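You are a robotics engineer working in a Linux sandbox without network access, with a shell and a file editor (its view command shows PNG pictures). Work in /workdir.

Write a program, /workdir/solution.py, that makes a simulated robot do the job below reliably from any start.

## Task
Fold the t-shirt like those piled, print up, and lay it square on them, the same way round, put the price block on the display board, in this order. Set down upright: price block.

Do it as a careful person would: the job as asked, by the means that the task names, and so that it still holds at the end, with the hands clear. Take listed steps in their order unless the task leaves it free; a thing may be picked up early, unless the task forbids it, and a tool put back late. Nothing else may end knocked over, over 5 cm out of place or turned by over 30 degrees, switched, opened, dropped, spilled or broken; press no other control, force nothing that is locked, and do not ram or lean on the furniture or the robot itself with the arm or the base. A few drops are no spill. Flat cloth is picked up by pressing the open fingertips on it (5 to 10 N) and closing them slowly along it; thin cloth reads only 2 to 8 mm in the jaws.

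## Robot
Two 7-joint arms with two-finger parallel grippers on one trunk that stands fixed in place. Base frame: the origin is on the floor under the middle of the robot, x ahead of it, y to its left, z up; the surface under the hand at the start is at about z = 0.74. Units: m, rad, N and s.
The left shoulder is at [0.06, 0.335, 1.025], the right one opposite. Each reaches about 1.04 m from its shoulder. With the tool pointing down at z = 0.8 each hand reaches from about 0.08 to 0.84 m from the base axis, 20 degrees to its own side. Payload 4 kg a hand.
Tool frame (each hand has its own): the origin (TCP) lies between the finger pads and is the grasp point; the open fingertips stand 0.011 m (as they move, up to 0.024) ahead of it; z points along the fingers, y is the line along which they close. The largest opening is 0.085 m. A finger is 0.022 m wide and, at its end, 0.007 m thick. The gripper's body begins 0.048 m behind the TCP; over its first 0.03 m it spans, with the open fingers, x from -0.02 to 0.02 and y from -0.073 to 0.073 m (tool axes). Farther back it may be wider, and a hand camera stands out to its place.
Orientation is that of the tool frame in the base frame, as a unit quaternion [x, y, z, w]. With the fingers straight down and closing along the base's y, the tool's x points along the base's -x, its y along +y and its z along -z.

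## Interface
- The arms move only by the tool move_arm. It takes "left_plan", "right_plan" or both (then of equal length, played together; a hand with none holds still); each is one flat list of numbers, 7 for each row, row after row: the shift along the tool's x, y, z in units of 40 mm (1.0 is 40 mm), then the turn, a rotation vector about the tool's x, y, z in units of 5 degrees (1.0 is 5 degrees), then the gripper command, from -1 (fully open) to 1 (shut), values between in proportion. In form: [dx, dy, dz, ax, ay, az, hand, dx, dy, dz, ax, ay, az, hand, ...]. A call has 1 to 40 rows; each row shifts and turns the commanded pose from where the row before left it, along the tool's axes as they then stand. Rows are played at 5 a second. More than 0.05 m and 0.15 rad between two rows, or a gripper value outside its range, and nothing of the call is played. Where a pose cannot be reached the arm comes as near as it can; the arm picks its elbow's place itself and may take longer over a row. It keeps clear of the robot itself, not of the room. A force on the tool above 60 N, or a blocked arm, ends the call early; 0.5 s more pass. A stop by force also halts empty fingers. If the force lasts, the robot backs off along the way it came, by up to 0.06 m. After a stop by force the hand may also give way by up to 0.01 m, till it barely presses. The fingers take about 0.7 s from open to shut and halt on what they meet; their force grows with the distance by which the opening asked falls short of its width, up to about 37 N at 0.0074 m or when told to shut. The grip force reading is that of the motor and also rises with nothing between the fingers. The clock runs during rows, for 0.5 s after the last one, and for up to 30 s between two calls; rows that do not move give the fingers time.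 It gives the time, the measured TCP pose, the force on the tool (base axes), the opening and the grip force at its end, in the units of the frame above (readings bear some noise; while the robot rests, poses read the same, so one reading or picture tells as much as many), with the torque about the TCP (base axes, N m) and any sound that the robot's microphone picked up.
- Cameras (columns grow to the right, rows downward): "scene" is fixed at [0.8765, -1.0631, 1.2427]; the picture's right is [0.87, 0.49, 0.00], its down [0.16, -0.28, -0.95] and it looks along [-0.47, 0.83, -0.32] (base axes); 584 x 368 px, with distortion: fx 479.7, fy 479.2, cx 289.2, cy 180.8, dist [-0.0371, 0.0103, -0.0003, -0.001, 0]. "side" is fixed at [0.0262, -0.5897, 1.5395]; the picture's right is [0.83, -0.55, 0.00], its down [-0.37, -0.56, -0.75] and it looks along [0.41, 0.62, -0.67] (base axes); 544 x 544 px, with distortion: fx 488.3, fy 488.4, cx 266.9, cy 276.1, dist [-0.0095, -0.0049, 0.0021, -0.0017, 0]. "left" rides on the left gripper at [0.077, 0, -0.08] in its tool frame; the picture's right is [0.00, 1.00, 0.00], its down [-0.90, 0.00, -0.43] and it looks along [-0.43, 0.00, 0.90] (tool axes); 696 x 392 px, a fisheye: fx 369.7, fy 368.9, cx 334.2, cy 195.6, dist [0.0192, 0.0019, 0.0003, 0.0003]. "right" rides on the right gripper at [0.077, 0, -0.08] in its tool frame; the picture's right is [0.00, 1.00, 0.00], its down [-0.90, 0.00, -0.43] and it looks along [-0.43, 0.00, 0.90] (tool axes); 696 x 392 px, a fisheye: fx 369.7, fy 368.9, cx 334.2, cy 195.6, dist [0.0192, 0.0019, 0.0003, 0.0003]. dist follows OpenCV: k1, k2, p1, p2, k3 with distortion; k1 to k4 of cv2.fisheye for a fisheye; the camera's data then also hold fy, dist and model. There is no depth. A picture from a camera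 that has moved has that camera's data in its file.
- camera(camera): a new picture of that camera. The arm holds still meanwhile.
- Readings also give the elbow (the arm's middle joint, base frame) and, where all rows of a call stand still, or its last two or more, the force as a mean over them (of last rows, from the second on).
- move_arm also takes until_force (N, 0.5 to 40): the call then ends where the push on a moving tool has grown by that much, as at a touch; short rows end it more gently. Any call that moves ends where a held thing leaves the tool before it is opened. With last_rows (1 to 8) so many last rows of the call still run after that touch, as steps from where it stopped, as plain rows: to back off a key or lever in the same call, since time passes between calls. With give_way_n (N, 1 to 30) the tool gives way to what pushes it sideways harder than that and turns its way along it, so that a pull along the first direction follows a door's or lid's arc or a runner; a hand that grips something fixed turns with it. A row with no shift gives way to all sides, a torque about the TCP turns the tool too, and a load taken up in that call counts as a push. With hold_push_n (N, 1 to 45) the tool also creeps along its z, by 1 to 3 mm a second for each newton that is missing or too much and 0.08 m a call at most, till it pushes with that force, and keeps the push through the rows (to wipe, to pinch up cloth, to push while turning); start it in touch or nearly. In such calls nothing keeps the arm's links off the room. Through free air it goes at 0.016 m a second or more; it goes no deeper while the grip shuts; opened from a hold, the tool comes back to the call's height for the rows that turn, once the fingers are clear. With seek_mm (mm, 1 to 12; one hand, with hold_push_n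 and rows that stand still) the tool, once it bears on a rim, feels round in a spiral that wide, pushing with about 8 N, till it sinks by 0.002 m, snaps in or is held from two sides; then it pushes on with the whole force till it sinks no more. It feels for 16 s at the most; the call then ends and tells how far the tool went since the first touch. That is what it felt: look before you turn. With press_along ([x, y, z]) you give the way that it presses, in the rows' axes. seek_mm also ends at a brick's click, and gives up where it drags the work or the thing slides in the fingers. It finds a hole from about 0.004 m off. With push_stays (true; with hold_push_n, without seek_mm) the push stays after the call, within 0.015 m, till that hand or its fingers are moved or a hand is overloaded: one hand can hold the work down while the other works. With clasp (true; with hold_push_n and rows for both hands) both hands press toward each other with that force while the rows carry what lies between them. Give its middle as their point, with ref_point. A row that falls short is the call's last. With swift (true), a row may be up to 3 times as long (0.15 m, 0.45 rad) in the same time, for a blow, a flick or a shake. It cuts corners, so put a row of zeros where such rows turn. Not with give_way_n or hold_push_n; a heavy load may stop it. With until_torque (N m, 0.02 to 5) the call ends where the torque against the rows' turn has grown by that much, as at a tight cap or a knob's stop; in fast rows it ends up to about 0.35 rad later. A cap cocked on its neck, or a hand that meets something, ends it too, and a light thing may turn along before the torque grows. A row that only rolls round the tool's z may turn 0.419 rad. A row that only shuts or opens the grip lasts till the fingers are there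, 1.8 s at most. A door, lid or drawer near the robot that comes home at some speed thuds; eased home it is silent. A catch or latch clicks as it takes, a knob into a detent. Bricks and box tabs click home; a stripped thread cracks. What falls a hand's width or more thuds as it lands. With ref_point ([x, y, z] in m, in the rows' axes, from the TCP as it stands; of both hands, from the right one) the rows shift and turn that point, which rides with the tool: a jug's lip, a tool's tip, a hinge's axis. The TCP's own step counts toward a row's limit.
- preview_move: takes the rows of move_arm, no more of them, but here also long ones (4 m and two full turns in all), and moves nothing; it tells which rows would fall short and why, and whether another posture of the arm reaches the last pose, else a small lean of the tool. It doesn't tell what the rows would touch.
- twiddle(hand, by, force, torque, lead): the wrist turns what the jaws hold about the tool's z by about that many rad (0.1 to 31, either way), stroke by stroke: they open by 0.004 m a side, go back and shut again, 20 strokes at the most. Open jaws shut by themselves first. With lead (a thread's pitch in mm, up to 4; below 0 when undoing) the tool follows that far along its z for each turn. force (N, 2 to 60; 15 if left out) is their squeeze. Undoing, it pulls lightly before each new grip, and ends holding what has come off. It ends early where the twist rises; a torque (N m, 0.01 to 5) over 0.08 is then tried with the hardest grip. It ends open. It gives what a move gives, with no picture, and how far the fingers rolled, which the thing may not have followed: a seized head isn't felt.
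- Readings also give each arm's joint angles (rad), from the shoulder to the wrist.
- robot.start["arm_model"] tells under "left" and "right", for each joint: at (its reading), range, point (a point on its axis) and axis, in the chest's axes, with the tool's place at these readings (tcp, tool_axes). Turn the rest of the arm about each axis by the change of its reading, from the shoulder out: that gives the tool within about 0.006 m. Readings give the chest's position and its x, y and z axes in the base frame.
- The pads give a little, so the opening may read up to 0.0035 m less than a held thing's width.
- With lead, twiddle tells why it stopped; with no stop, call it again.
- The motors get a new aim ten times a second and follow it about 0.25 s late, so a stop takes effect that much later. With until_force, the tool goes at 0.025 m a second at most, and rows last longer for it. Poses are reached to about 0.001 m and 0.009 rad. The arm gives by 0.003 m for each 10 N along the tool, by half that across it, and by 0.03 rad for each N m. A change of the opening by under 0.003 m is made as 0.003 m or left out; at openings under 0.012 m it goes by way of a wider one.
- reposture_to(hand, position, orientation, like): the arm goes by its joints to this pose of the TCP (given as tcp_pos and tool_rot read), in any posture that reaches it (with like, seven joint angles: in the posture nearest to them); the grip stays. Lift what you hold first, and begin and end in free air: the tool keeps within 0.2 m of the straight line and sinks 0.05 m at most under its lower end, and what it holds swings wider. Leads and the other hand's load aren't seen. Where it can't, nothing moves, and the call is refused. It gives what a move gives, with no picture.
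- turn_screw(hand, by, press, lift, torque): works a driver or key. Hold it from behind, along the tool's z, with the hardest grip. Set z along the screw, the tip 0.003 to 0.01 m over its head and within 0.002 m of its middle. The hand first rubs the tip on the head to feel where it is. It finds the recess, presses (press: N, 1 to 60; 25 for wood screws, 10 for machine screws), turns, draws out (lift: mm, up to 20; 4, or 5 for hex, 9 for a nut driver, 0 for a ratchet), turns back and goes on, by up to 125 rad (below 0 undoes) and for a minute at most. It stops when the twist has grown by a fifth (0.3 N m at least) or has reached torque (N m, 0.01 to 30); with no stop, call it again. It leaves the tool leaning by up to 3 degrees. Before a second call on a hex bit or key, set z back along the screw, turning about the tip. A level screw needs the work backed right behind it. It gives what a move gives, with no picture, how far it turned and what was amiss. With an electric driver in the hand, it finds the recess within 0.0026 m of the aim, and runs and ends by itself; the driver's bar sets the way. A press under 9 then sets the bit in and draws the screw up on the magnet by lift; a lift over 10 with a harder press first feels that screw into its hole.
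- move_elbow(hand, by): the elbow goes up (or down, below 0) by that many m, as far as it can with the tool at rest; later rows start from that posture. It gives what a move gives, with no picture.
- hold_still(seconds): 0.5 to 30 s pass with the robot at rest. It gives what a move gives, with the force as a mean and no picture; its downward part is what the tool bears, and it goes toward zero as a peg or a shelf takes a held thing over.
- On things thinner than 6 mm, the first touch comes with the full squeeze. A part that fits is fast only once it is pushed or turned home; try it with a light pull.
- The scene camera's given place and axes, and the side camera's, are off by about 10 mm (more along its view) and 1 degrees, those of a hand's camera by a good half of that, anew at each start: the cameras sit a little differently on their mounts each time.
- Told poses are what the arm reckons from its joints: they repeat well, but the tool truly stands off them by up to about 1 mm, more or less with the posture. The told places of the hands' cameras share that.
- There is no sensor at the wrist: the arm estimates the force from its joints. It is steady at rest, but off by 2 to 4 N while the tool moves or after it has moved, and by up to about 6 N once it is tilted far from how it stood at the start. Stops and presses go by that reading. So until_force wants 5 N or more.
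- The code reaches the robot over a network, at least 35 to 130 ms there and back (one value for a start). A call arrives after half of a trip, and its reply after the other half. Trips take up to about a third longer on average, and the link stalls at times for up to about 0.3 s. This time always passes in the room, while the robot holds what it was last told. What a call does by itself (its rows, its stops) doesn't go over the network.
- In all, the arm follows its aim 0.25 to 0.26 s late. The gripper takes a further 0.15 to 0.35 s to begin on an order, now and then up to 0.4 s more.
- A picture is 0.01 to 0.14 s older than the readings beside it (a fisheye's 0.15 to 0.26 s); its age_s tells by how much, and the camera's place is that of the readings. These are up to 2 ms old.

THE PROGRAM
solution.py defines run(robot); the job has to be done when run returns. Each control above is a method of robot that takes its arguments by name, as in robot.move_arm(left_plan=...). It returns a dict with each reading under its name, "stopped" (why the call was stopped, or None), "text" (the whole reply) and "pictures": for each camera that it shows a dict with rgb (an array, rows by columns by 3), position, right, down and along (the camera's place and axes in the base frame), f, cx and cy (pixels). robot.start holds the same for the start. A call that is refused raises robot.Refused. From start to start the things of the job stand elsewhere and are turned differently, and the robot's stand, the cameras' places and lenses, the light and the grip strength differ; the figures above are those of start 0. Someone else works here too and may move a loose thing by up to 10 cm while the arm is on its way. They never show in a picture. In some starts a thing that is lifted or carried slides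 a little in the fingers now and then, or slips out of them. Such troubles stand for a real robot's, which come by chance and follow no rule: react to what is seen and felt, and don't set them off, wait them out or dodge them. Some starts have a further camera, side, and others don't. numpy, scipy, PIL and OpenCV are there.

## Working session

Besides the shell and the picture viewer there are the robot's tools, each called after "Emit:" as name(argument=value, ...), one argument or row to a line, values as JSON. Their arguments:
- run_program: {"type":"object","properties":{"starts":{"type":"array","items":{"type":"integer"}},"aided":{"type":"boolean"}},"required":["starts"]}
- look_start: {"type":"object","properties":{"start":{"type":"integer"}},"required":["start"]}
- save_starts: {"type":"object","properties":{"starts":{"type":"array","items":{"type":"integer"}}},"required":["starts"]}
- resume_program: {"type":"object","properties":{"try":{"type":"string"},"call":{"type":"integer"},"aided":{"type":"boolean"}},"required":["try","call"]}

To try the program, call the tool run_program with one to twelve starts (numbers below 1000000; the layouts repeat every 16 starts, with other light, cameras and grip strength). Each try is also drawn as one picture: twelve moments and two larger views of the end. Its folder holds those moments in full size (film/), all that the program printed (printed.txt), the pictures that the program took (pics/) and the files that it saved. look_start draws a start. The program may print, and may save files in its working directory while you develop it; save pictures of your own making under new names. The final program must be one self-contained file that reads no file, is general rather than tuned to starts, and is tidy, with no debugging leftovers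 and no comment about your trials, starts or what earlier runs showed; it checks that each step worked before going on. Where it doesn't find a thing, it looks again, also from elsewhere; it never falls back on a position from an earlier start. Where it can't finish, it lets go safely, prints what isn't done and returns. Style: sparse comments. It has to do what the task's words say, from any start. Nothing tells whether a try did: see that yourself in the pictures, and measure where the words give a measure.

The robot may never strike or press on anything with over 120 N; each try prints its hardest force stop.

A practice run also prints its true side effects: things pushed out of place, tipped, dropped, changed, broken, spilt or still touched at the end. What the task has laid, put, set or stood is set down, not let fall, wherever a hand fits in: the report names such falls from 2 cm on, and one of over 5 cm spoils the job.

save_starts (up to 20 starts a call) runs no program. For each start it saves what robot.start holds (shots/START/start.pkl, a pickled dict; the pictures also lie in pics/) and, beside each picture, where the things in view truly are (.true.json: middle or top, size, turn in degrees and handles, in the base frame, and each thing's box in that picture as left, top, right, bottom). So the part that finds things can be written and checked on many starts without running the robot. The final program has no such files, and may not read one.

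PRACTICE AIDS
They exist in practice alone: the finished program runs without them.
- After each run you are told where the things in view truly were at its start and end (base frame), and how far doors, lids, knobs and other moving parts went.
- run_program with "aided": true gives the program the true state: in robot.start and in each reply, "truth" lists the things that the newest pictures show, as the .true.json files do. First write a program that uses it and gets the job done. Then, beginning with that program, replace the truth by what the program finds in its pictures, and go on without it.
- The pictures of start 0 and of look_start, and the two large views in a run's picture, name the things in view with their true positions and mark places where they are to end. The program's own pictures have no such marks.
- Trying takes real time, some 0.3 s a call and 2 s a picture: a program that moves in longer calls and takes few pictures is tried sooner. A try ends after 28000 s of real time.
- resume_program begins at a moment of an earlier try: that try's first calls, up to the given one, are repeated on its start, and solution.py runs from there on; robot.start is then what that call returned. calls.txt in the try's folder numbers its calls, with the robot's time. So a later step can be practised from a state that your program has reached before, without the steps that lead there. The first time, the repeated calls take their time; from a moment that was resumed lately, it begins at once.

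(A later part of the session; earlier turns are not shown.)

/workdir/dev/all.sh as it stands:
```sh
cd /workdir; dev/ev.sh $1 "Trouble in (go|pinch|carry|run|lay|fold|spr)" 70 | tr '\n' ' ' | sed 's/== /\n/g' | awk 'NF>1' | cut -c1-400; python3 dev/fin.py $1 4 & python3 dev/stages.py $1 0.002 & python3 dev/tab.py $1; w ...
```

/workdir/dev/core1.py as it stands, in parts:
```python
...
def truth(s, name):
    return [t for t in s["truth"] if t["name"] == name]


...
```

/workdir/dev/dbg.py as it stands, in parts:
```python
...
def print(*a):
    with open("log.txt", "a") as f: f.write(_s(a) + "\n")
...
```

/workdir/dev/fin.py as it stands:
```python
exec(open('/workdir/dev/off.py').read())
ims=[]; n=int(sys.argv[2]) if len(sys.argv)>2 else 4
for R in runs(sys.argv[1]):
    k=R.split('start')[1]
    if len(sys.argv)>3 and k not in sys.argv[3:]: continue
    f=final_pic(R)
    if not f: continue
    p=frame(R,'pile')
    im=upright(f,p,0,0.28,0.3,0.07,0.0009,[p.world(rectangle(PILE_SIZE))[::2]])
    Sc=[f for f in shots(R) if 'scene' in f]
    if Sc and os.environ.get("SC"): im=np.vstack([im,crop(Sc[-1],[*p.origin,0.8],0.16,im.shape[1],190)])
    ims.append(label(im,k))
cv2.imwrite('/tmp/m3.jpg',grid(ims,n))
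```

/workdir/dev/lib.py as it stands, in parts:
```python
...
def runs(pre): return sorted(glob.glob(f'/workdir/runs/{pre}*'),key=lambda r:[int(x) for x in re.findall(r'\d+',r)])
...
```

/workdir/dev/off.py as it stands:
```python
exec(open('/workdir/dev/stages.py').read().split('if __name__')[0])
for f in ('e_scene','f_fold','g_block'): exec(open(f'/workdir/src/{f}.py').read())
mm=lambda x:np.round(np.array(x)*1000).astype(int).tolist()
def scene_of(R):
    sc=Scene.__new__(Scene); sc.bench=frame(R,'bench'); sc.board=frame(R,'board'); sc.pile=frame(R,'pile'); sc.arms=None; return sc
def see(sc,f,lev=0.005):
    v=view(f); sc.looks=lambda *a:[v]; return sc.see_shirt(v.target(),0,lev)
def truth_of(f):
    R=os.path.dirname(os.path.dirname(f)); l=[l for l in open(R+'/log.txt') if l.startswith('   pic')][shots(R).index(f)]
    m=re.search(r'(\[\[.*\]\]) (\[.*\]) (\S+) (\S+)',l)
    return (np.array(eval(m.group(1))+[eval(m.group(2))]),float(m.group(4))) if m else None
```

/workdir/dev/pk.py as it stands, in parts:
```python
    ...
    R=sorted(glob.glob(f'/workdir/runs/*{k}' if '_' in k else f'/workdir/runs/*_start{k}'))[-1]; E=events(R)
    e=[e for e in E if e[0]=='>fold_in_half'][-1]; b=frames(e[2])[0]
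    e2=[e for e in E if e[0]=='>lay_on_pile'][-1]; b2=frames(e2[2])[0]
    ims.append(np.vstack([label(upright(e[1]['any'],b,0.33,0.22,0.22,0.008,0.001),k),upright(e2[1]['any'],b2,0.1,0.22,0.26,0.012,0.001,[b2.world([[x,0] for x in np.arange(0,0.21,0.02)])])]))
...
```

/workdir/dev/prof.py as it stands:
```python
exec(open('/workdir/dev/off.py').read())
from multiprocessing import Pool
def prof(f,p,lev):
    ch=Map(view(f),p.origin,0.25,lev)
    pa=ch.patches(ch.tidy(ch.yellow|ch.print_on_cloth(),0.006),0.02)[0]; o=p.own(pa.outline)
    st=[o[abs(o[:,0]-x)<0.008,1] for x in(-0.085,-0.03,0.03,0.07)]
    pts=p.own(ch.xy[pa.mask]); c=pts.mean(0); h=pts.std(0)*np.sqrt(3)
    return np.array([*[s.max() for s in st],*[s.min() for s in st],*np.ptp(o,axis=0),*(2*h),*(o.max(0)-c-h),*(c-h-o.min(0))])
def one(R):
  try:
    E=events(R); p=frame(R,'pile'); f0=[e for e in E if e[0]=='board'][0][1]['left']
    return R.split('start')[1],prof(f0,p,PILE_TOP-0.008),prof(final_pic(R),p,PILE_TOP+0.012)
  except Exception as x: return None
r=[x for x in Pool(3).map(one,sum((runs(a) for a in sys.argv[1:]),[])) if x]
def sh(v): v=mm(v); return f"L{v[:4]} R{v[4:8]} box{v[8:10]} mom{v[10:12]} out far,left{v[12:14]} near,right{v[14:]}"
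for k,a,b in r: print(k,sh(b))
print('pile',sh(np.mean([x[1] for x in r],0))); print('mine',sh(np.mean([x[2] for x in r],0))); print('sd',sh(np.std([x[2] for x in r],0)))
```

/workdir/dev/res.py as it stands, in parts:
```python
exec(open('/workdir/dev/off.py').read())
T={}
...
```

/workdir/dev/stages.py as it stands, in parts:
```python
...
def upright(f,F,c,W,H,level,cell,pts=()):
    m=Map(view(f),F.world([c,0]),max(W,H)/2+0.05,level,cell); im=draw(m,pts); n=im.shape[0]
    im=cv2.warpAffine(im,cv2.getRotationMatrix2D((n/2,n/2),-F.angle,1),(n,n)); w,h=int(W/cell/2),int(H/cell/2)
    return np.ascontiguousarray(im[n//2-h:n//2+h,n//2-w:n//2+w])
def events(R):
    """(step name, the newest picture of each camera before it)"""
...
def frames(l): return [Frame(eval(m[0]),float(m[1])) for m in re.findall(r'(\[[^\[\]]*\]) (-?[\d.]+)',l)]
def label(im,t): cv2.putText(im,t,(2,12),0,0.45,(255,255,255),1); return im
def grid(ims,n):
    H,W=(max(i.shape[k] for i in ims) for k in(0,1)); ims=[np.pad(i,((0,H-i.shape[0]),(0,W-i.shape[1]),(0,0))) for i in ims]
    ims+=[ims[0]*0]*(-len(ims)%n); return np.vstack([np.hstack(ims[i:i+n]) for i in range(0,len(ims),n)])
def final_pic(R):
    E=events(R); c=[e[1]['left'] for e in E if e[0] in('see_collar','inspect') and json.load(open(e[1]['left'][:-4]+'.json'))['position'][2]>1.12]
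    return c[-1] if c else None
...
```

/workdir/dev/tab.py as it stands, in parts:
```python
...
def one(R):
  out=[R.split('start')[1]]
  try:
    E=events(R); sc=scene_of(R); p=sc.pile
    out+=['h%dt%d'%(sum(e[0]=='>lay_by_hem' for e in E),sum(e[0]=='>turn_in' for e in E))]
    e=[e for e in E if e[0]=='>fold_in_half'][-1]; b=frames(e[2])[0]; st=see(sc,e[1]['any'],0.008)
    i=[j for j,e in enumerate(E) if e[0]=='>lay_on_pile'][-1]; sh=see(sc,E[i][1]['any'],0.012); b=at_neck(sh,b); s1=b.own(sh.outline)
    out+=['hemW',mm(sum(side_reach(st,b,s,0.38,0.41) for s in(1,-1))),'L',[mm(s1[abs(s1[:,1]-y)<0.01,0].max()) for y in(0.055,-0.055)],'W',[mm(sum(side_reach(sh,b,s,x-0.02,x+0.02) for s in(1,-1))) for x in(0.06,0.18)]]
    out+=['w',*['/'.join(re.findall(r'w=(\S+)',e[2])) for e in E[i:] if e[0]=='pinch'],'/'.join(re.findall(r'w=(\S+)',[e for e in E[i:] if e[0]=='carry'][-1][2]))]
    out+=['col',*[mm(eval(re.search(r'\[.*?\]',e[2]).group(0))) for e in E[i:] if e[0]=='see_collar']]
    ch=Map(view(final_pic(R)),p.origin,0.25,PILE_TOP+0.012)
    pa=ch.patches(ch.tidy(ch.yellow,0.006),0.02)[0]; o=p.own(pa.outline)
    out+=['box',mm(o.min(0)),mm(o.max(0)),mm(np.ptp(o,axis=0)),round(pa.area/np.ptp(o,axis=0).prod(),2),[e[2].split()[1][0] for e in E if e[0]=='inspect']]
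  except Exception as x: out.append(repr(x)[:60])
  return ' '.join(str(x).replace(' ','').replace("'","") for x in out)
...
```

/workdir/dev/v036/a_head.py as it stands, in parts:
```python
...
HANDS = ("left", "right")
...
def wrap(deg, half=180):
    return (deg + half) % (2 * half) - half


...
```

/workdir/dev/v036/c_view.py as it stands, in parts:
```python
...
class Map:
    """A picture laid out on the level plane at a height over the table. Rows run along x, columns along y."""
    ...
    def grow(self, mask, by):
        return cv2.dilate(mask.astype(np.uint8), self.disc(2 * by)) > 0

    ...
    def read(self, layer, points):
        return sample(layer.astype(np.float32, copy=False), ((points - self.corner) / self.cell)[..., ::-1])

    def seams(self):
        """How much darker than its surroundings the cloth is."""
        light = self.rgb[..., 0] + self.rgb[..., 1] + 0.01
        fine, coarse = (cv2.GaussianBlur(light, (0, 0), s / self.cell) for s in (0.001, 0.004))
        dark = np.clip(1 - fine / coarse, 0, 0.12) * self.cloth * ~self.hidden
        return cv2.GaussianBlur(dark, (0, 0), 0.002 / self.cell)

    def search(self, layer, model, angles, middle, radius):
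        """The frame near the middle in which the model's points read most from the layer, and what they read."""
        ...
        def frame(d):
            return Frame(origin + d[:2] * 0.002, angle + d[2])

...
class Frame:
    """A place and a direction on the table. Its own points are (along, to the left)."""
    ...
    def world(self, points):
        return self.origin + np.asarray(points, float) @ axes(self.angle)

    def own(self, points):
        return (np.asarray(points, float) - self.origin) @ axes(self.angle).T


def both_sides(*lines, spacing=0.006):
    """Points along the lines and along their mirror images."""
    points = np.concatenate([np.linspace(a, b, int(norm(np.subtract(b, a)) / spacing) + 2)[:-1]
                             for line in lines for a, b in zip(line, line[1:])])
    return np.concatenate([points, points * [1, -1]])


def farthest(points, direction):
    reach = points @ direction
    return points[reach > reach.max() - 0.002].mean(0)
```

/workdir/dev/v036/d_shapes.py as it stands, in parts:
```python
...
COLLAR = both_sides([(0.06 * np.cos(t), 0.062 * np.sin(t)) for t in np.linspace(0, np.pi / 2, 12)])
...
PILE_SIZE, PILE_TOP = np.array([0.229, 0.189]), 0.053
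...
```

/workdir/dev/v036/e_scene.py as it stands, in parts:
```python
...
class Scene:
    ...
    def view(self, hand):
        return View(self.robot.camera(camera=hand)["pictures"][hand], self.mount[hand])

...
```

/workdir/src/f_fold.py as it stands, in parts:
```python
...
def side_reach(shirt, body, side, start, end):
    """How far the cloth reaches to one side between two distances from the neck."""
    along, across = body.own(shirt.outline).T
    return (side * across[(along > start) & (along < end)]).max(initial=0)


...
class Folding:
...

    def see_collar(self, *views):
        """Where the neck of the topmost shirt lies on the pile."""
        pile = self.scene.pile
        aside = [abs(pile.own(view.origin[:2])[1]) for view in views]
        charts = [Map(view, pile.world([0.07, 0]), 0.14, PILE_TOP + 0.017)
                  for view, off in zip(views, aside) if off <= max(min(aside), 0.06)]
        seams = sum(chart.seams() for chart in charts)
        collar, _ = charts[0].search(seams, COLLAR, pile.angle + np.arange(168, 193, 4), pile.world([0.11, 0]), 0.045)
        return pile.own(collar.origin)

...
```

Emit:
run_program(
  starts=[128,129,130,131,133,134,135,136,137,139,141,143],
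)

```text
start 128: the program ran to its end; ended at 227 s after 96 calls; force stops 0; side effects: none; picture: runs/040_start128/film.png
truly, at the start (base frame, m): yellow t-shirt middle [0.53, -0.367, 0.772], its own corners (two of the hem, then the upper outer ends) [[0.456, -0.396, 0.741], [0.523, -0.366, 0.741], [0.608, -0.445, 0.741], [0.454, -0.311, 0.741]], the middle of its top edge [0.617, -0.363, 0.745], 20% lying open; price block middle [0.403, 0.467, 0.758], turned -84.0 degrees; display board top [0.376, 0.209, 0.752], turned -74.0 degrees; folded yellow t-shirt middle [0.534, 0.253, 0.783], turned -73.0 degrees; folded yellow t-shirt middle [0.536, 0.256, 0.762], turned -74.0 degrees; display board middle [0.501, 0.245, 0.746], turned -74.0 degrees
truly, at the end (base frame, m): yellow t-shirt middle [0.524, 0.25, 0.807], its own corners (two of the hem, then the upper outer ends) [[0.583, 0.342, 0.795], [0.592, 0.241, 0.795], [0.543, 0.284, 0.816], [0.601, 0.223, 0.802]], the middle of its top edge [0.65, 0.275, 0.795], 29% lying open; price block middle [0.373, 0.209, 0.77], turned -74.0 degrees; display board top [0.376, 0.209, 0.752], turned -74.0 degrees; folded yellow t-shirt middle [0.533, 0.251, 0.783], turned -73.0 degrees; display board middle [0.501, 0.245, 0.746], turned -74.0 degrees; folded yellow t-shirt middle [0.535, 0.256, 0.762], turned -74.0 degrees

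start 129: the program ran to its end; ended at 217 s after 90 calls; force stops 0; side effects: none; picture: runs/040_start129/film.png
truly, at the start (base frame, m): yellow t-shirt middle [0.639, -0.447, 0.772], its own corners (two of the hem, then the upper outer ends) [[0.561, -0.434, 0.741], [0.633, -0.442, 0.741], [0.666, -0.553, 0.741], [0.602, -0.36, 0.741]], the middle of its top edge [0.716, -0.487, 0.745], 21% lying open; price block middle [0.585, 0.312, 0.758], turned -87.0 degrees; display board top [0.515, 0.114, 0.752], turned -88.0 degrees; folded yellow t-shirt middle [0.679, 0.118, 0.783], turned -87.0 degrees; display board middle [0.645, 0.119, 0.746], turned -88.0 degrees; folded yellow t-shirt middle [0.681, 0.121, 0.762], turned -89.0 degrees
truly, at the end (base frame, m): yellow t-shirt middle [0.668, 0.117, 0.807], its own corners (two of the hem, then the upper outer ends) [[0.778, 0.16, 0.795], [0.758, 0.073, 0.802], [0.707, 0.165, 0.808], [0.718, 0.067, 0.802]], the middle of its top edge [0.78, 0.126, 0.796], 27% lying open; price block middle [0.515, 0.11, 0.77], turned -88.0 degrees; display board top [0.515, 0.114, 0.752], turned -88.0 degrees; folded yellow t-shirt middle [0.678, 0.118, 0.783], turned -87.0 degrees; display board middle [0.645, 0.119, 0.746], turned -88.0 degrees; folded yellow t-shirt middle [0.681, 0.121, 0.762], turned -89.0 degrees

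start 130: the program ran to its end; ended at 204 s after 86 calls; force stops 0; side effects: none; picture: runs/040_start130/film.png
truly, at the start (base frame, m): yellow t-shirt middle [0.652, -0.438, 0.772], its own corners (two of the hem, then the upper outer ends) [[0.573, -0.447, 0.741], [0.645, -0.435, 0.741], [0.707, -0.534, 0.741], [0.592, -0.365, 0.741]], the middle of its top edge [0.737, -0.456, 0.745], 21% lying open; price block middle [0.511, 0.403, 0.758], turned -84.0 degrees; display board top [0.46, 0.152, 0.752], turned -87.0 degrees; folded yellow t-shirt middle [0.624, 0.158, 0.783], turned -86.0 degrees; folded yellow t-shirt middle [0.626, 0.161, 0.762], turned -88.0 degrees; display board middle [0.59, 0.158, 0.746], turned -87.0 degrees
truly, at the end (base frame, m): yellow t-shirt middle [0.625, 0.151, 0.807], its own corners (two of the hem, then the upper outer ends) [[0.705, 0.193, 0.802], [0.704, 0.113, 0.798], [0.673, 0.182, 0.812], [0.689, 0.103, 0.804]], the middle of its top edge [0.748, 0.163, 0.786], 28% lying open; price block middle [0.463, 0.148, 0.77], turned -87.0 degrees; display board top [0.46, 0.152, 0.752], turned -87.0 degrees; folded yellow t-shirt middle [0.624, 0.158, 0.783], turned -86.0 degrees; display board middle [0.59, 0.158, 0.746], turned -87.0 degrees; folded yellow t-shirt middle [0.626, 0.161, 0.762], turned -88.0 degrees

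start 131: the program ran to its end; ended at 245 s after 96 calls; force stops 0; side effects: none; picture: runs/040_start131/film.png
truly, at the start (base frame, m): yellow t-shirt middle [0.681, -0.469, 0.772], its own corners (two of the hem, then the upper outer ends) [[0.604, -0.449, 0.741], [0.676, -0.463, 0.741], [0.697, -0.578, 0.741], [0.652, -0.379, 0.741]], the middle of its top edge [0.754, -0.516, 0.745], 21% lying open; price block middle [0.519, 0.378, 0.758], turned -63.0 degrees; display board top [0.461, 0.207, 0.752], turned -97.0 degrees; folded yellow t-shirt middle [0.623, 0.185, 0.783], turned -96.0 degrees; folded yellow t-shirt middle [0.626, 0.188, 0.762], turned -98.0 degrees; display board middle [0.59, 0.191, 0.746], turned -97.0 degrees
truly, at the end (base frame, m): yellow t-shirt middle [0.615, 0.184, 0.806], its own corners (two of the hem, then the upper outer ends) [[0.707, 0.214, 0.802], [0.692, 0.119, 0.802], [0.66, 0.215, 0.816], [0.674, 0.132, 0.804]], the middle of its top edge [0.734, 0.175, 0.794], 29% lying open; price block middle [0.463, 0.209, 0.77], turned -96.0 degrees; display board top [0.461, 0.207, 0.752], turned -97.0 degrees; folded yellow t-shirt middle [0.62, 0.187, 0.783], turned -96.0 degrees; display board middle [0.59, 0.191, 0.746], turned -97.0 degrees; folded yellow t-shirt middle [0.626, 0.188, 0.762], turned -98.0 degrees

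start 133: the program ran to its end; ended at 212 s after 90 calls; force stops 0; side effects: none; picture: runs/040_start133/film.png
truly, at the start (base frame, m): yellow t-shirt middle [0.505, -0.269, 0.772], its own corners (two of the hem, then the upper outer ends) [[0.426, -0.275, 0.741], [0.498, -0.265, 0.741], [0.557, -0.366, 0.741], [0.447, -0.193, 0.741]], the middle of its top edge [0.589, -0.289, 0.745], 21% lying open; price block middle [0.473, 0.503, 0.758], turned -101.0 degrees; display board top [0.426, 0.291, 0.752], turned -88.0 degrees; folded yellow t-shirt middle [0.589, 0.295, 0.783], turned -87.0 degrees; folded yellow t-shirt middle [0.592, 0.298, 0.762], turned -88.0 degrees; display board middle [0.556, 0.296, 0.746], turned -88.0 degrees
truly, at the end (base frame, m): yellow t-shirt middle [0.577, 0.286, 0.806], its own corners (two of the hem, then the upper outer ends) [[0.656, 0.38, 0.796], [0.667, 0.27, 0.8], [0.622, 0.33, 0.804], [0.628, 0.255, 0.802]], the middle of its top edge [0.7, 0.29, 0.795], 28% lying open; price block middle [0.423, 0.288, 0.77], turned -88.0 degrees; display board top [0.426, 0.291, 0.752], turned -88.0 degrees; folded yellow t-shirt middle [0.589, 0.286, 0.783], turned -88.0 degrees; display board middle [0.556, 0.296, 0.746], turned -88.0 degrees; folded yellow t-shirt middle [0.592, 0.298, 0.762], turned -88.0 degrees

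start 134: the program ran to its end; ended at 214 s after 86 calls; force stops 0; side effects: none; picture: runs/040_start134/film.png
truly, at the start (base frame, m): yellow t-shirt middle [0.707, -0.388, 0.772], its own corners (two of the hem, then the upper outer ends) [[0.63, -0.367, 0.741], [0.702, -0.382, 0.741], [0.723, -0.497, 0.741], [0.679, -0.297, 0.741]], the middle of its top edge [0.779, -0.436, 0.745], 20% lying open; price block middle [0.599, 0.504, 0.758], turned -114.0 degrees; display board top [0.569, 0.258, 0.752], turned -95.0 degrees; folded yellow t-shirt middle [0.732, 0.241, 0.783], turned -95.0 degrees; display board middle [0.699, 0.246, 0.746], turned -95.0 degrees; folded yellow t-shirt middle [0.735, 0.244, 0.762], turned -96.0 degrees
truly, at the end (base frame, m): yellow t-shirt middle [0.719, 0.243, 0.805], its own corners (two of the hem, then the upper outer ends) [[0.806, 0.306, 0.795], [0.789, 0.185, 0.798], [0.776, 0.279, 0.805], [0.792, 0.185, 0.8]], the middle of its top edge [0.85, 0.224, 0.795], 30% lying open; price block middle [0.569, 0.26, 0.77], turned -95.0 degrees; display board top [0.569, 0.258, 0.752], turned -95.0 degrees; folded yellow t-shirt middle [0.731, 0.239, 0.783], turned -95.0 degrees; display board middle [0.699, 0.246, 0.746], turned -95.0 degrees; folded yellow t-shirt middle [0.735, 0.242, 0.762], turned -96.0 degrees

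start 135: the program ran to its end; ended at 241 s after 93 calls; force stops 0; side effects: none; picture: runs/040_start135/film.png
truly, at the start (base frame, m): yellow t-shirt middle [0.389, -0.446, 0.772], its own corners (two of the hem, then the upper outer ends) [[0.313, -0.467, 0.741], [0.382, -0.444, 0.741], [0.458, -0.532, 0.741], [0.32, -0.382, 0.741]], the middle of its top edge [0.476, -0.451, 0.745], 21% lying open; price block middle [0.358, 0.454, 0.758], turned -83.0 degrees; display board top [0.311, 0.197, 0.752], turned -93.0 degrees; folded yellow t-shirt middle [0.474, 0.187, 0.783], turned -92.0 degrees; folded yellow t-shirt middle [0.477, 0.19, 0.762], turned -94.0 degrees; display board middle [0.441, 0.191, 0.746], turned -93.0 degrees
truly, at the end (base frame, m): yellow t-shirt middle [0.466, 0.189, 0.807], its own corners (two of the hem, then the upper outer ends) [[0.565, 0.231, 0.795], [0.549, 0.162, 0.805], [0.5, 0.226, 0.808], [0.509, 0.153, 0.805]], the middle of its top edge [0.582, 0.185, 0.795], 26% lying open; price block middle [0.314, 0.196, 0.77], turned -93.0 degrees; display board top [0.311, 0.197, 0.752], turned -93.0 degrees; folded yellow t-shirt middle [0.474, 0.185, 0.783], turned -93.0 degrees; display board middle [0.441, 0.191, 0.746], turned -93.0 degrees; folded yellow t-shirt middle [0.477, 0.19, 0.762], turned -94.0 degrees

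start 136: the program ran to its end; ended at 225 s after 93 calls; force stops 0; side effects: none; picture: runs/040_start136/film.png
truly, at the start (base frame, m): yellow t-shirt middle [0.563, -0.428, 0.772], its own corners (two of the hem, then the upper outer ends) [[0.484, -0.43, 0.741], [0.557, -0.425, 0.741], [0.609, -0.529, 0.741], [0.511, -0.35, 0.741]], the middle of its top edge [0.647, -0.454, 0.745], 20% lying open; price block middle [0.456, 0.411, 0.758], turned -96.0 degrees; display board top [0.423, 0.177, 0.752], turned -83.0 degrees; folded yellow t-shirt middle [0.585, 0.196, 0.783], turned -82.0 degrees; folded yellow t-shirt middle [0.587, 0.2, 0.762], turned -83.0 degrees; display board middle [0.552, 0.194, 0.746], turned -83.0 degrees
truly, at the end (base frame, m): yellow t-shirt middle [0.576, 0.192, 0.806], its own corners (two of the hem, then the upper outer ends) [[0.672, 0.256, 0.795], [0.67, 0.164, 0.802], [0.608, 0.247, 0.811], [0.621, 0.128, 0.806]], the middle of its top edge [0.694, 0.203, 0.795], 26% lying open; price block middle [0.42, 0.178, 0.77], turned -82.0 degrees; display board top [0.423, 0.177, 0.752], turned -83.0 degrees; folded yellow t-shirt middle [0.585, 0.196, 0.783], turned -82.0 degrees; display board middle [0.552, 0.194, 0.746], turned -83.0 degrees; folded yellow t-shirt middle [0.587, 0.2, 0.762], turned -83.0 degrees

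start 137: the program ran to its end; ended at 203 s after 90 calls; force stops 0; side effects: none; picture: runs/040_start137/film.png
truly, at the start (base frame, m): yellow t-shirt middle [0.601, -0.461, 0.772], its own corners (two of the hem, then the upper outer ends) [[0.522, -0.471, 0.741], [0.594, -0.458, 0.741], [0.656, -0.556, 0.741], [0.541, -0.388, 0.741]], the middle of its top edge [0.686, -0.479, 0.745], 20% lying open; price block middle [0.585, 0.46, 0.758], turned -72.0 degrees; display board top [0.532, 0.229, 0.752], turned -103.0 degrees; folded yellow t-shirt middle [0.691, 0.191, 0.783], turned -102.0 degrees; display board middle [0.659, 0.2, 0.746], turned -103.0 degrees; folded yellow t-shirt middle [0.694, 0.193, 0.762], turned -103.0 degrees
truly, at the end (base frame, m): yellow t-shirt middle [0.682, 0.193, 0.806], its own corners (two of the hem, then the upper outer ends) [[0.795, 0.237, 0.795], [0.765, 0.136, 0.801], [0.731, 0.228, 0.807], [0.733, 0.13, 0.807]], the middle of its top edge [0.796, 0.163, 0.795], 28% lying open; price block middle [0.533, 0.229, 0.77], turned -102.0 degrees; display board top [0.532, 0.229, 0.752], turned -103.0 degrees; folded yellow t-shirt middle [0.69, 0.189, 0.783], turned -103.0 degrees; display board middle [0.659, 0.2, 0.746], turned -103.0 degrees; folded yellow t-shirt middle [0.693, 0.192, 0.762], turned -104.0 degrees

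start 139: the program ran to its end; ended at 237 s after 99 calls; force stops 0; side effects: none; picture: runs/040_start139/film.png
truly, at the start (base frame, m): yellow t-shirt middle [0.592, -0.377, 0.772], its own corners (two of the hem, then the upper outer ends) [[0.514, -0.394, 0.741], [0.584, -0.375, 0.741], [0.655, -0.467, 0.741], [0.526, -0.31, 0.741]], the middle of its top edge [0.678, -0.387, 0.745], 21% lying open; price block middle [0.478, 0.461, 0.758], turned -99.0 degrees; display board top [0.424, 0.271, 0.752], turned -99.0 degrees; folded yellow t-shirt middle [0.585, 0.242, 0.783], turned -99.0 degrees; folded yellow t-shirt middle [0.589, 0.245, 0.762], turned -100.0 degrees; display board middle [0.553, 0.25, 0.746], turned -99.0 degrees
truly, at the end (base frame, m): yellow t-shirt middle [0.574, 0.244, 0.807], its own corners (two of the hem, then the upper outer ends) [[0.667, 0.26, 0.803], [0.656, 0.204, 0.801], [0.583, 0.25, 0.804], [0.621, 0.193, 0.808]], the middle of its top edge [0.691, 0.229, 0.795], 26% lying open; price block middle [0.423, 0.273, 0.77], turned -101.0 degrees; display board top [0.424, 0.271, 0.752], turned -99.0 degrees; folded yellow t-shirt middle [0.585, 0.242, 0.783], turned -99.0 degrees; display board middle [0.553, 0.25, 0.746], turned -99.0 degrees; folded yellow t-shirt middle [0.588, 0.245, 0.762], turned -100.0 degrees

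start 141: the program ran to its end; ended at 234 s after 94 calls; force stops 0; side effects: none; picture: runs/040_start141/film.png
truly, at the start (base frame, m): yellow t-shirt middle [0.645, -0.473, 0.772], its own corners (two of the hem, then the upper outer ends) [[0.57, -0.448, 0.741], [0.64, -0.467, 0.741], [0.655, -0.583, 0.741], [0.623, -0.381, 0.741]], the middle of its top edge [0.715, -0.525, 0.745], 20% lying open; price block middle [0.534, 0.4, 0.758], turned -64.0 degrees; display board top [0.452, 0.15, 0.752], turned -85.0 degrees; folded yellow t-shirt middle [0.615, 0.161, 0.783], turned -84.0 degrees; folded yellow t-shirt middle [0.618, 0.165, 0.762], turned -86.0 degrees; display board middle [0.582, 0.161, 0.746], turned -85.0 degrees
truly, at the end (base frame, m): yellow t-shirt middle [0.607, 0.158, 0.807], its own corners (two of the hem, then the upper outer ends) [[0.698, 0.191, 0.795], [0.693, 0.111, 0.798], [0.658, 0.199, 0.816], [0.669, 0.109, 0.803]], the middle of its top edge [0.728, 0.179, 0.795], 27% lying open; price block middle [0.449, 0.151, 0.77], turned -85.0 degrees; display board top [0.452, 0.15, 0.752], turned -85.0 degrees; folded yellow t-shirt middle [0.615, 0.164, 0.783], turned -84.0 degrees; display board middle [0.582, 0.161, 0.746], turned -85.0 degrees; folded yellow t-shirt middle [0.618, 0.165, 0.762], turned -86.0 degrees

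start 143: the program ran to its end; ended at 233 s after 91 calls; force stops 0; side effects: none; picture: runs/040_start143/film.png
truly, at the start (base frame, m): yellow t-shirt middle [0.459, -0.403, 0.772], its own corners (two of the hem, then the upper outer ends) [[0.382, -0.422, 0.741], [0.452, -0.401, 0.741], [0.526, -0.491, 0.741], [0.392, -0.337, 0.741]], the middle of its top edge [0.546, -0.411, 0.745], 21% lying open; price block middle [0.43, 0.504, 0.758], turned -69.0 degrees; display board top [0.365, 0.31, 0.752], turned -93.0 degrees; folded yellow t-shirt middle [0.528, 0.298, 0.783], turned -93.0 degrees; folded yellow t-shirt middle [0.531, 0.301, 0.762], turned -94.0 degrees; display board middle [0.495, 0.302, 0.746], turned -93.0 degrees
truly, at the end (base frame, m): yellow t-shirt middle [0.512, 0.296, 0.806], its own corners (two of the hem, then the upper outer ends) [[0.608, 0.329, 0.796], [0.604, 0.256, 0.801], [0.546, 0.322, 0.807], [0.557, 0.236, 0.809]], the middle of its top edge [0.635, 0.286, 0.795], 27% lying open; price block middle [0.367, 0.308, 0.77], turned -93.0 degrees; display board top [0.365, 0.31, 0.752], turned -93.0 degrees; folded yellow t-shirt middle [0.527, 0.294, 0.783], turned -94.0 degrees; display board middle [0.495, 0.302, 0.746], turned -93.0 degrees; folded yellow t-shirt middle [0.531, 0.3, 0.762], turned -94.0 degrees
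```

```bash
cd /workdir && SC=1 dev/all.sh 040; python3 dev/prof.py 040; grep -c see_top runs/040_*/log.txt | cut -c15- | tr '\n' ' '
```

```text
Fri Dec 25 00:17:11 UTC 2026 
start136    !! 79 stopped in left hand): the held thing left the tool; the comm Trouble in go stopped in left hand): the held thing left the tool; the 
128 h2t4 hemW 152 L [209,218] W [174,176] w 5.6/7.2 5.2/6.4 col [130,6] [117,-7] box [-123,-90] [122,97] [245,187] 0.88 [T]
129 h1t4 hemW 146 L [200,209] W [178,177] w 6.7/6.3 6.3/5.7 col [109,30] [109,10] [127,-3] box [-122,-100] [108,98] [230,198] 0.83 [T]
130 h1t4 hemW 150 L [213,208] W [181,175] w 7.7/5.9 6.6/5.3 col [133,23] [140,-8] [126,3] box [-115,-97] [124,90] [239,187] 0.88 [T]
131 h1t4 hemW 155 L [212,216] W [180,182] w 6.7/6.5 5.9/5.9 col [125,36] [123,3] [116,8] box [-115,-96] [117,99] [232,195] 0.89 [T]
133 h1t4 hemW 160 L [202,215] W [172,173] w 6.4/7.3 5.9/6.7 col [128,-21] [118,9] [107,-4] box [-118,-100] [117,96] [235,197] 0.87 [T]
134 h1t4 hemW 142 L [214,219] W [169,170] w 8.4/7.5 7.5/6.9 col [116,0] [114,-5] box [-125,-98] [123,97] [248,195] 0.88 [T]
135 h1t4 hemW 146 L [198,214] W [174,177] w 5.9/5.9 5.9/5.5 col [124,2] [133,14] box [-116,-91] [116,98] [231,189] 0.88 [T]
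136 h1t4 hemW 145 L [201,209] W [174,169] w 7.6/7.1 7.1/6.3 col [116,-5] [108,-4] box [-118,-95] [116,98] [234,192] 0.83 [T]
137 h1t4 hemW 144 L [205,210] W [178,172] w 6.3/6.3 5.9/5.2 col [113,17] [102,-5] [103,7] box [-120,-96] [114,101] [234,197] 0.85 [T]
139 h2t4 hemW 156 L [197,209] W [178,177] w 6.8/6.0 6.0/5.6 col [116,16] [114,6] [108,7] box [-119,-86] [118,96] [236,182] 0.85 [T]
141 h1t4 hemW 125 L [208,205] W [173,161] w 6.8/7.1 6.5/5.4 col [123,29] [122,7] [132,5] box [-121,-101] [120,93] [241,194] 0.84 [T]
143 h1t4 hemW 156 L [207,209] W [175,178] w 6.7/7.6 6.7/6.7 col [107,6] [104,-3] box [-121,-91] [113,94] [234,185] 0.9 [T]
128 L[83, 91, 97, 96] R[-81, -85, -89, -89] box[245, 187] mom[228, 174] out far,left[8, 9] near,right[8, 4]
129 L[80, 86, 94, 97] R[-83, -88, -97, -100] box[230, 198] mom[210, 177] out far,left[7, 10] near,right[13, 10]
130 L[80, 82, 87, 90] R[-87, -90, -96, -96] box[239, 187] mom[225, 175] out far,left[7, 7] near,right[8, 5]
131 L[83, 89, 98, 98] R[-85, -91, -95, -96] box[232, 195] mom[221, 182] out far,left[6, 8] near,right[5, 5]
133 L[79, 89, 96, 93] R[-92, -94, -97, -100] box[235, 197] mom[219, 180] out far,left[10, 12] near,right[6, 4]
134 L[81, 94, 96, 93] R[-81, -87, -96, -98] box[248, 195] mom[233, 179] out far,left[7, 8] near,right[9, 8]
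135 L[78, 92, 96, 97] R[-90, -90, -91, -88] box[231, 189] mom[213, 179] out far,left[11, 10] near,right[7, 1]
136 L[80, 83, 89, 98] R[-79, -83, -90, -95] box[234, 192] mom[219, 170] out far,left[8, 13] near,right[7, 9]
137 L[83, 92, 98, 101] R[-84, -86, -94, -96] box[234, 197] mom[216, 179] out far,left[8, 10] near,right[9, 7]
139 L[78, 85, 93, 96] R[-80, -83, -85, -86] box[236, 182] mom[216, 168] out far,left[12, 11] near,right[8, 3]
141 L[81, 85, 92, 93] R[-80, -90, -99, -84] box[241, 194] mom[220, 174] out far,left[10, 9] near,right[10, 11]
143 L[82, 82, 93, 94] R[-88, -88, -90, -90] box[234, 185] mom[222, 173] out far,left[8, 9] near,right[4, 3]
pile L[85, 87, 89, 91] R[-85, -88, -90, -90] box[218, 182] mom[206, 174] out far,left[8, 4] near,right[4, 3]
mine L[81, 88, 94, 95] R[-84, -88, -93, -93] box[237, 192] mom[220, 176] out far,left[9, 10] near,right[8, 6]
sd L[2, 4, 3, 3] R[4, 3, 4, 5] box[5, 5] mom[6, 4] out far,left[2, 2] near,right[2, 3]
128/log.txt:2 129/log.txt:1 130/log.txt:1 131/log.txt:3 133/log.txt:2 134/log.txt:2 135/log.txt:2 136/log.txt:1 137/log.txt:2 139/log.txt:1 141/log.txt:2 143/log.txt:2 
```

View /tmp/m3.jpg

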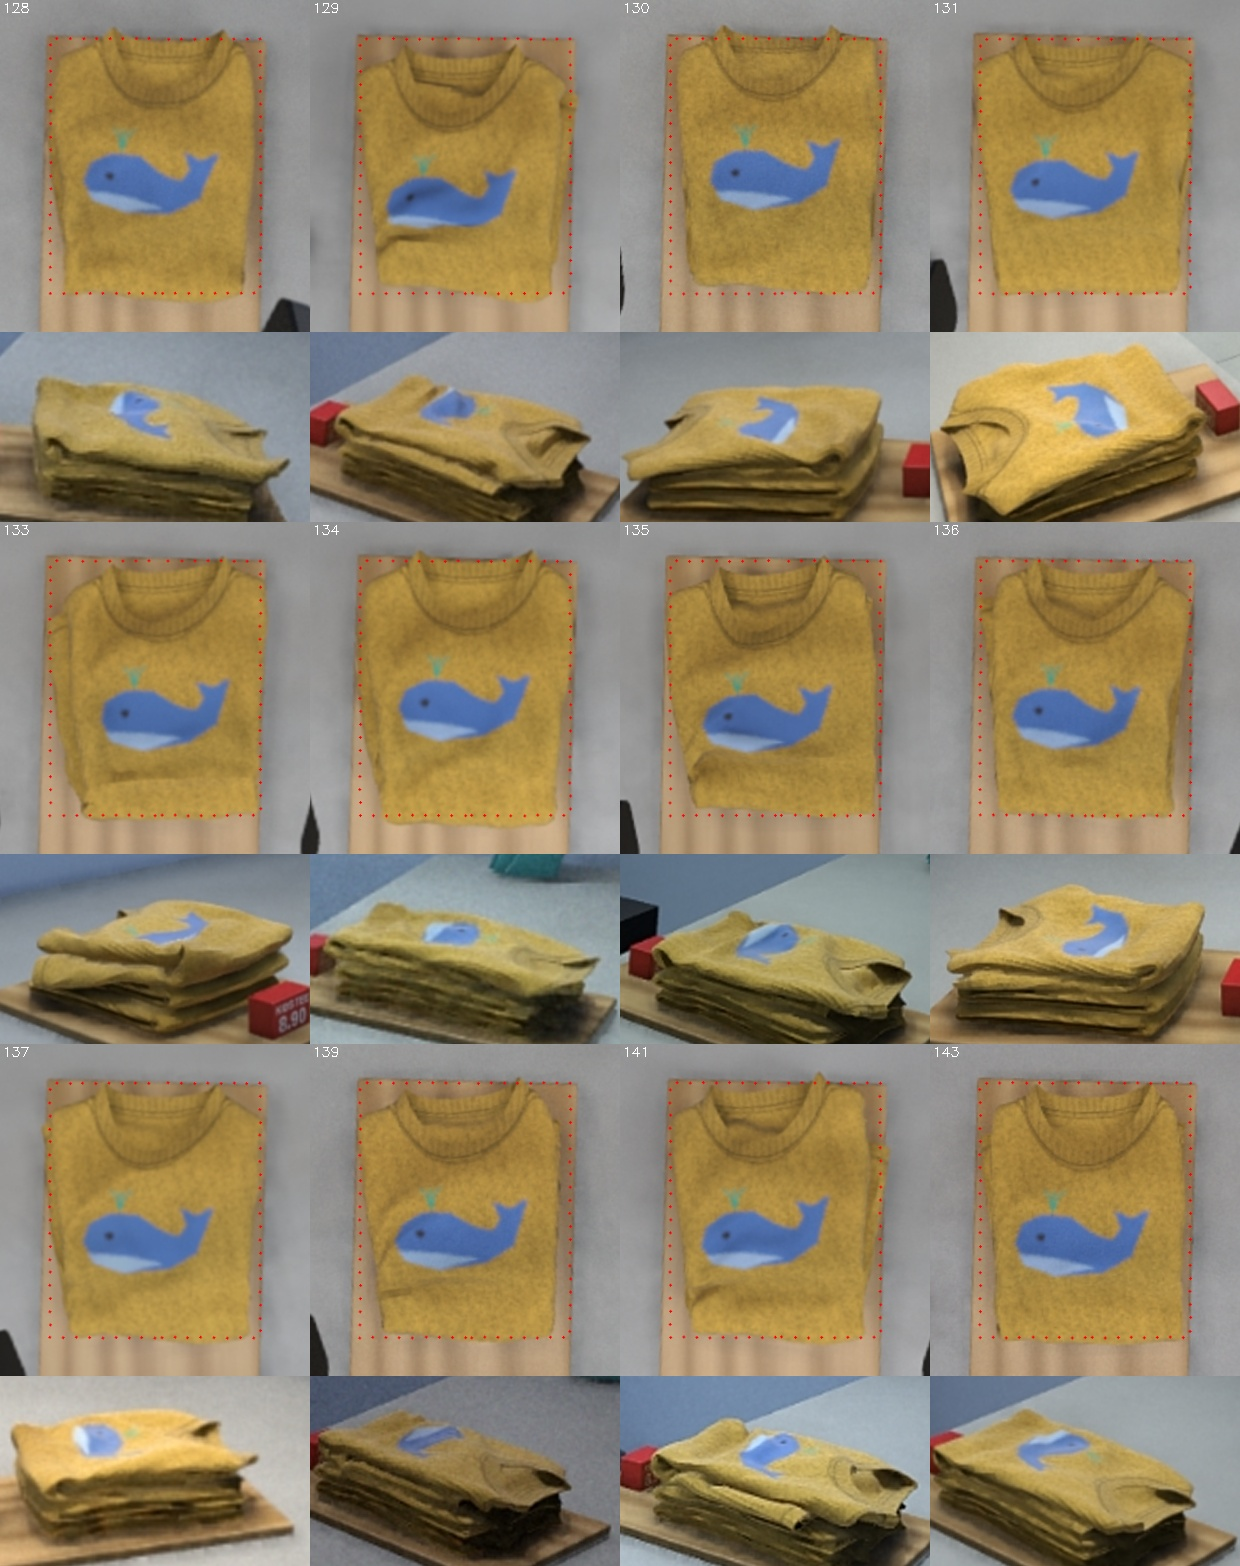

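```bash
cd /workdir && cp -r src dev/v040 && cat > dev/bend.py <<'E'
exec(open('/workdir/dev/off.py').read())
from multiprocessing import Pool
X=(0.05,0.1,0.16,0.22,0.3,0.39)
def one(R):
  try:
    E=events(R); sc=scene_of(R)
    i=[j for j,e in enumerate(E) if e[0]=='>fold_in_half'][0]; E0=E[:i+1]
    T=[e for e in E0 if e[0]=='>turn_in']+[E[i]]
    if len(T)!=5: return
    b0=frames(T[0][2])[0]; b=frames(T[2][2])[0]; bs=frames(E[i][2])[0]; out=[]
    for e in T:
        st=see(sc,e[1]['any'],0.008); out.append([[s*side_reach(st,b,s,x-.01,x+.01) for x in X] for s in(1,-1)])
    o=bs.own(st.outline); ends=[o[abs(o[:,1]-y-0.008)<0.012,0].max() for y in(0.055,-0.055)]
    j=[j for j,e in enumerate(E) if e[0]=='>lay_on_pile'][0]; b2=frames(E[j][2])[0]
    s1=b2.own(see(sc,E[j][1]['any'],0.012).outline); L=[s1[abs(s1[:,1]-y)<0.01,0].max() for y in(0.055,-0.055)]
    tips=[farthest(s1[abs(s1[:,1]-s*0.06)<0.035],[-1,0.1*s]) for s in(1,-1)]
    w=[float(x) for x in re.findall(r'w=(\S+)',[e for e in E[j:] if e[0]=='pinch'][0][2])]
    col=eval(re.search(r'\[.*?\]',[e for e in E if e[0]=='see_collar'][0][2]).group(0))[1]
    return np.array(out),np.array([b.angle-b0.angle,bs.angle-b.angle,b2.angle-bs.angle,1000*b.own(bs.origin)[1],1000*b.own(b2.origin)[1],1000*(ends[0]-ends[1]),1000*(L[0]-L[1]),1000*(tips[0][0]-tips[1][0]),w[0]-w[1],1000*col]),R[-3:]
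  except Exception as x: print(R,repr(x))
r=[x for x in Pool(3).map(one,sum((runs(a) for a in sys.argv[1:]),[])) if x]
m=np.mean([x[0] for x in r],0); s=np.std([x[0] for x in r],0)
for k in range(5): print(k,mm(m[k]),'sd',mm(s[k]))
A=np.array([x[1] for x in r]); np.set_printoptions(precision=2,suppress=True,linewidth=160)
print('bodyturn stripturn packetturn stripoff packetoff hemtilt foldtilt tiptilt dw col'); print(A.mean(0)); print(A.std(0)); print(np.corrcoef(A.T)[-1])
E
python3 dev/bend.py 029 032 040
```

```text
0 [[209, 232, 200, 165, 163, 166], [-183, -217, -189, -150, -150, -149]] sd [[14, 20, 15, 2, 2, 3], [13, 11, 8, 3, 3, 4]]
1 [[193, 232, 200, 159, 158, 159], [-141, -178, -188, -92, -80, -75]] sd [[13, 20, 14, 2, 1, 2], [5, 9, 11, 5, 5, 5]]
2 [[193, 232, 201, 160, 158, 159], [-83, -82, -79, -77, -75, -73]] sd [[12, 20, 13, 1, 1, 2], [5, 4, 4, 5, 6, 6]]
3 [[138, 193, 216, 140, 95, 87], [-76, -78, -79, -77, -73, -66]] sd [[5, 10, 21, 24, 6, 6], [6, 5, 4, 5, 6, 6]]
4 [[89, 87, 83, 81, 83, 85], [-81, -82, -81, -79, -74, -66]] sd [[7, 6, 5, 5, 5, 5], [7, 5, 4, 5, 6, 6]]
bodyturn stripturn packetturn stripoff packetoff hemtilt foldtilt tiptilt dw col
[-1.22 -0.9   1.79  3.73 -0.38 -5.48 -0.74  1.46 -0.45  8.75]
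[ 0.75  1.83  2.66  7.01  7.75  6.49  3.62  5.96  1.14 13.03]
[-0.22  0.09 -0.28 -0.31 -0.28 -0.14  0.22 -0.04  0.24  1.  ]
```

```bash
cd /workdir && cat >> dev/truth.txt <<'E'
040 128 0.583 0.342 0.592 0.241 0.65 0.275 0.534 0.253 -73
040 129 0.778 0.16 0.758 0.073 0.78 0.126 0.678 0.118 -87
040 130 0.705 0.193 0.704 0.113 0.748 0.163 0.624 0.158 -86
040 131 0.707 0.214 0.692 0.119 0.734 0.175 0.623 0.185 -96
040 133 0.656 0.38 0.667 0.27 0.7 0.29 0.589 0.295 -87
040 134 0.806 0.306 0.789 0.185 0.85 0.224 0.732 0.241 -95
040 135 0.565 0.231 0.549 0.162 0.582 0.185 0.474 0.187 -92
040 136 0.672 0.256 0.67 0.164 0.694 0.203 0.585 0.196 -82
040 137 0.795 0.237 0.765 0.136 0.796 0.163 0.691 0.191 -102
040 139 0.667 0.26 0.656 0.204 0.691 0.229 0.585 0.242 -99
040 141 0.698 0.191 0.693 0.111 0.728 0.179 0.615 0.161 -84
040 143 0.608 0.329 0.604 0.256 0.635 0.286 0.528 0.298 -93
E
cat > dev/colb.py <<'E'
exec(open('/workdir/dev/off.py').read())
ims=[];D=[]
for l in list(open('/workdir/dev/truth.txt'))[-12:]:
    n,k,*v=l.split(); v=np.array(v,float); R=f'/workdir/runs/{n}_start{k}'; p=frame(R,'pile'); T=Frame(v[6:8],v[8]+90)
    f=final_pic(R); ch=Map(view(f),p.world([0.07,0]),0.14,PILE_TOP+0.017); s=ch.seams()
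    c,_=ch.search(s,COLLAR,p.angle+np.arange(168,193,4),p.world([0.11,0]),0.045)
    D.append([*T.own(p.origin)*1000,p.angle-T.angle,p.own(c.origin)[1]*1000,p.own(v[4:6])[1]*1000,wrap(c.angle-p.angle-180)])
    ims.append(label(upright(f,p,0.08,0.2,0.12,0.07,0.0008,[c.world(COLLAR)[::3],[c.origin],[v[4:6]]]),k))
np.set_printoptions(precision=1,suppress=True); print(np.array(D).T, np.mean(D,0))
cv2.imwrite('/tmp/m1.jpg',grid(ims,6))
E
python3 dev/colb.py
```

```text
[[  0.3   3.8   5.8   4.8   1.9   3.    4.    3.    3.9   0.5   1.1   5.1]
 [  1.   -3.2  -2.4   2.5  -2.1   0.3  -0.9  -0.4   0.8   3.1   0.9  -1.7]
 [  0.6   0.7   0.3   0.5   0.8   1.3   0.7   0.7   0.9   1.2   0.4   1.3]
 [ -7.8  -2.8   2.6   7.2  -2.8  -4.8  13.6  -3.4   6.6   6.5   4.3  -3.5]
 [-15.1   4.7  -1.9  -1.8 -10.2  -9.5   1.4  -9.1  -8.   -1.6   4.4  -7. ]
 [  4.4   5.3   4.9   8.1  -3.9   1.3 -12.6  15.9  -3.5   4.3   5.2   0.6]] [ 3.1 -0.2  0.8  1.3 -4.5  2.5]
```

View /tmp/m1.jpg

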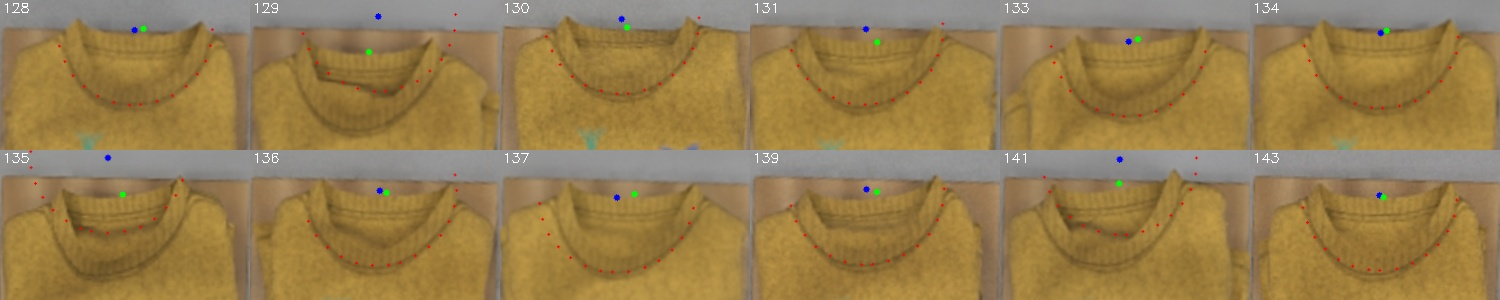

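```bash
cd /workdir && cat > dev/colc.py <<'E'
exec(open('/workdir/dev/off.py').read())
from multiprocessing import Pool
def M(a,b): return both_sides([(a * np.cos(t), b * np.sin(t)) for t in np.linspace(0, np.pi / 2, 12)])
VAR=[(0,0.06,0.062),(0.03,0.06,0.062),(0.08,0.06,0.062),(0.05,0.06,0.058),(0.05,0.056,0.06),(0.05,0.064,0.06)]
def one(l):
    n,k,*v=l.split(); v=np.array(v,float); R=f'/workdir/runs/{n}_start{k}'; p=frame(R,'pile'); E=events(R)
    C=[e for e in E if e[0]=='see_collar']; out=[]
    for views in([view(final_pic(R))],[view(C[-2][1][h]) for h in HANDS]):
        aside=[abs(p.own(w.origin[:2])[1]) for w in views]
        ch=[Map(w,p.world([0.07,0]),0.14,PILE_TOP+0.017) for w,o in zip(views,aside) if o<=max(min(aside),0.06)]
        o=[]
        for w,a,b in VAR:
            s=sum(c.seams()+w*cv2.GaussianBlur(c.grow(c.yellow,0.004).astype(np.float32),(0,0),1.5) for c in ch)
            c,_=ch[0].search(s,M(a,b),p.angle+np.arange(168,193,4),p.world([0.11,0]),0.045); o.append(1000*(p.own(c.origin)-p.own(v[4:6])))
        out.append(o)
    return out
r=np.array(Pool(3).map(one,list(open('/workdir/dev/truth.txt'))))
np.set_printoptions(precision=1,suppress=True,linewidth=200)
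for m,sel in((0,slice(None)),(1,slice(0,23))):
  for i,v in enumerate(VAR): x=r[sel,m,i]; print(m,v,x.mean(0),x.std(0),x.min(0),x.max(0))
E
python3 dev/colc.py
```

```text
0 (0, 0.06, 0.062) [3.9 7.6] [8.6 4.9] [-7.8 -7.4] [29.4 19.6]
0 (0.03, 0.06, 0.062) [0.7 8.6] [3.5 3.4] [-7.8  3.2] [ 9.7 19.6]
0 (0.08, 0.06, 0.062) [0.7 8.6] [3.4 3.4] [-7.8  3.2] [ 9.3 19.6]
0 (0.05, 0.06, 0.058) [-0.7  7.8] [3.2 3.3] [-9.   2.8] [ 7.3 20.9]
0 (0.05, 0.056, 0.06) [-3.2  7.9] [3.5 3.5] [-11.4   2.4] [ 5.4 18.8]
0 (0.05, 0.064, 0.06) [3.5 8.1] [3.2 3.4] [-4.7  2.9] [11.5 20.8]
1 (0, 0.06, 0.062) [11.4  5.8] [6.9 5.7] [-6.2 -7.5] [27.  14.4]
1 (0.03, 0.06, 0.062) [-8.  -5.9] [12.3 11.3] [-32.1 -23.6] [11.1  9.7]
1 (0.08, 0.06, 0.062) [-20.8  -6.8] [13.1 16.3] [-54.5 -42.2] [ 0.8 40.5]
1 (0.05, 0.06, 0.058) [-15.6  -7.1] [14.  12.8] [-55.  -42.4] [6.6 9.9]
1 (0.05, 0.056, 0.06) [-17.7  -3.1] [12.7 11. ] [-39.5 -19.3] [ 5.9 12.2]
1 (0.05, 0.064, 0.06) [-15.7  -7.7] [13.3 12.8] [-51.9 -43.7] [10.5 11.5]
```

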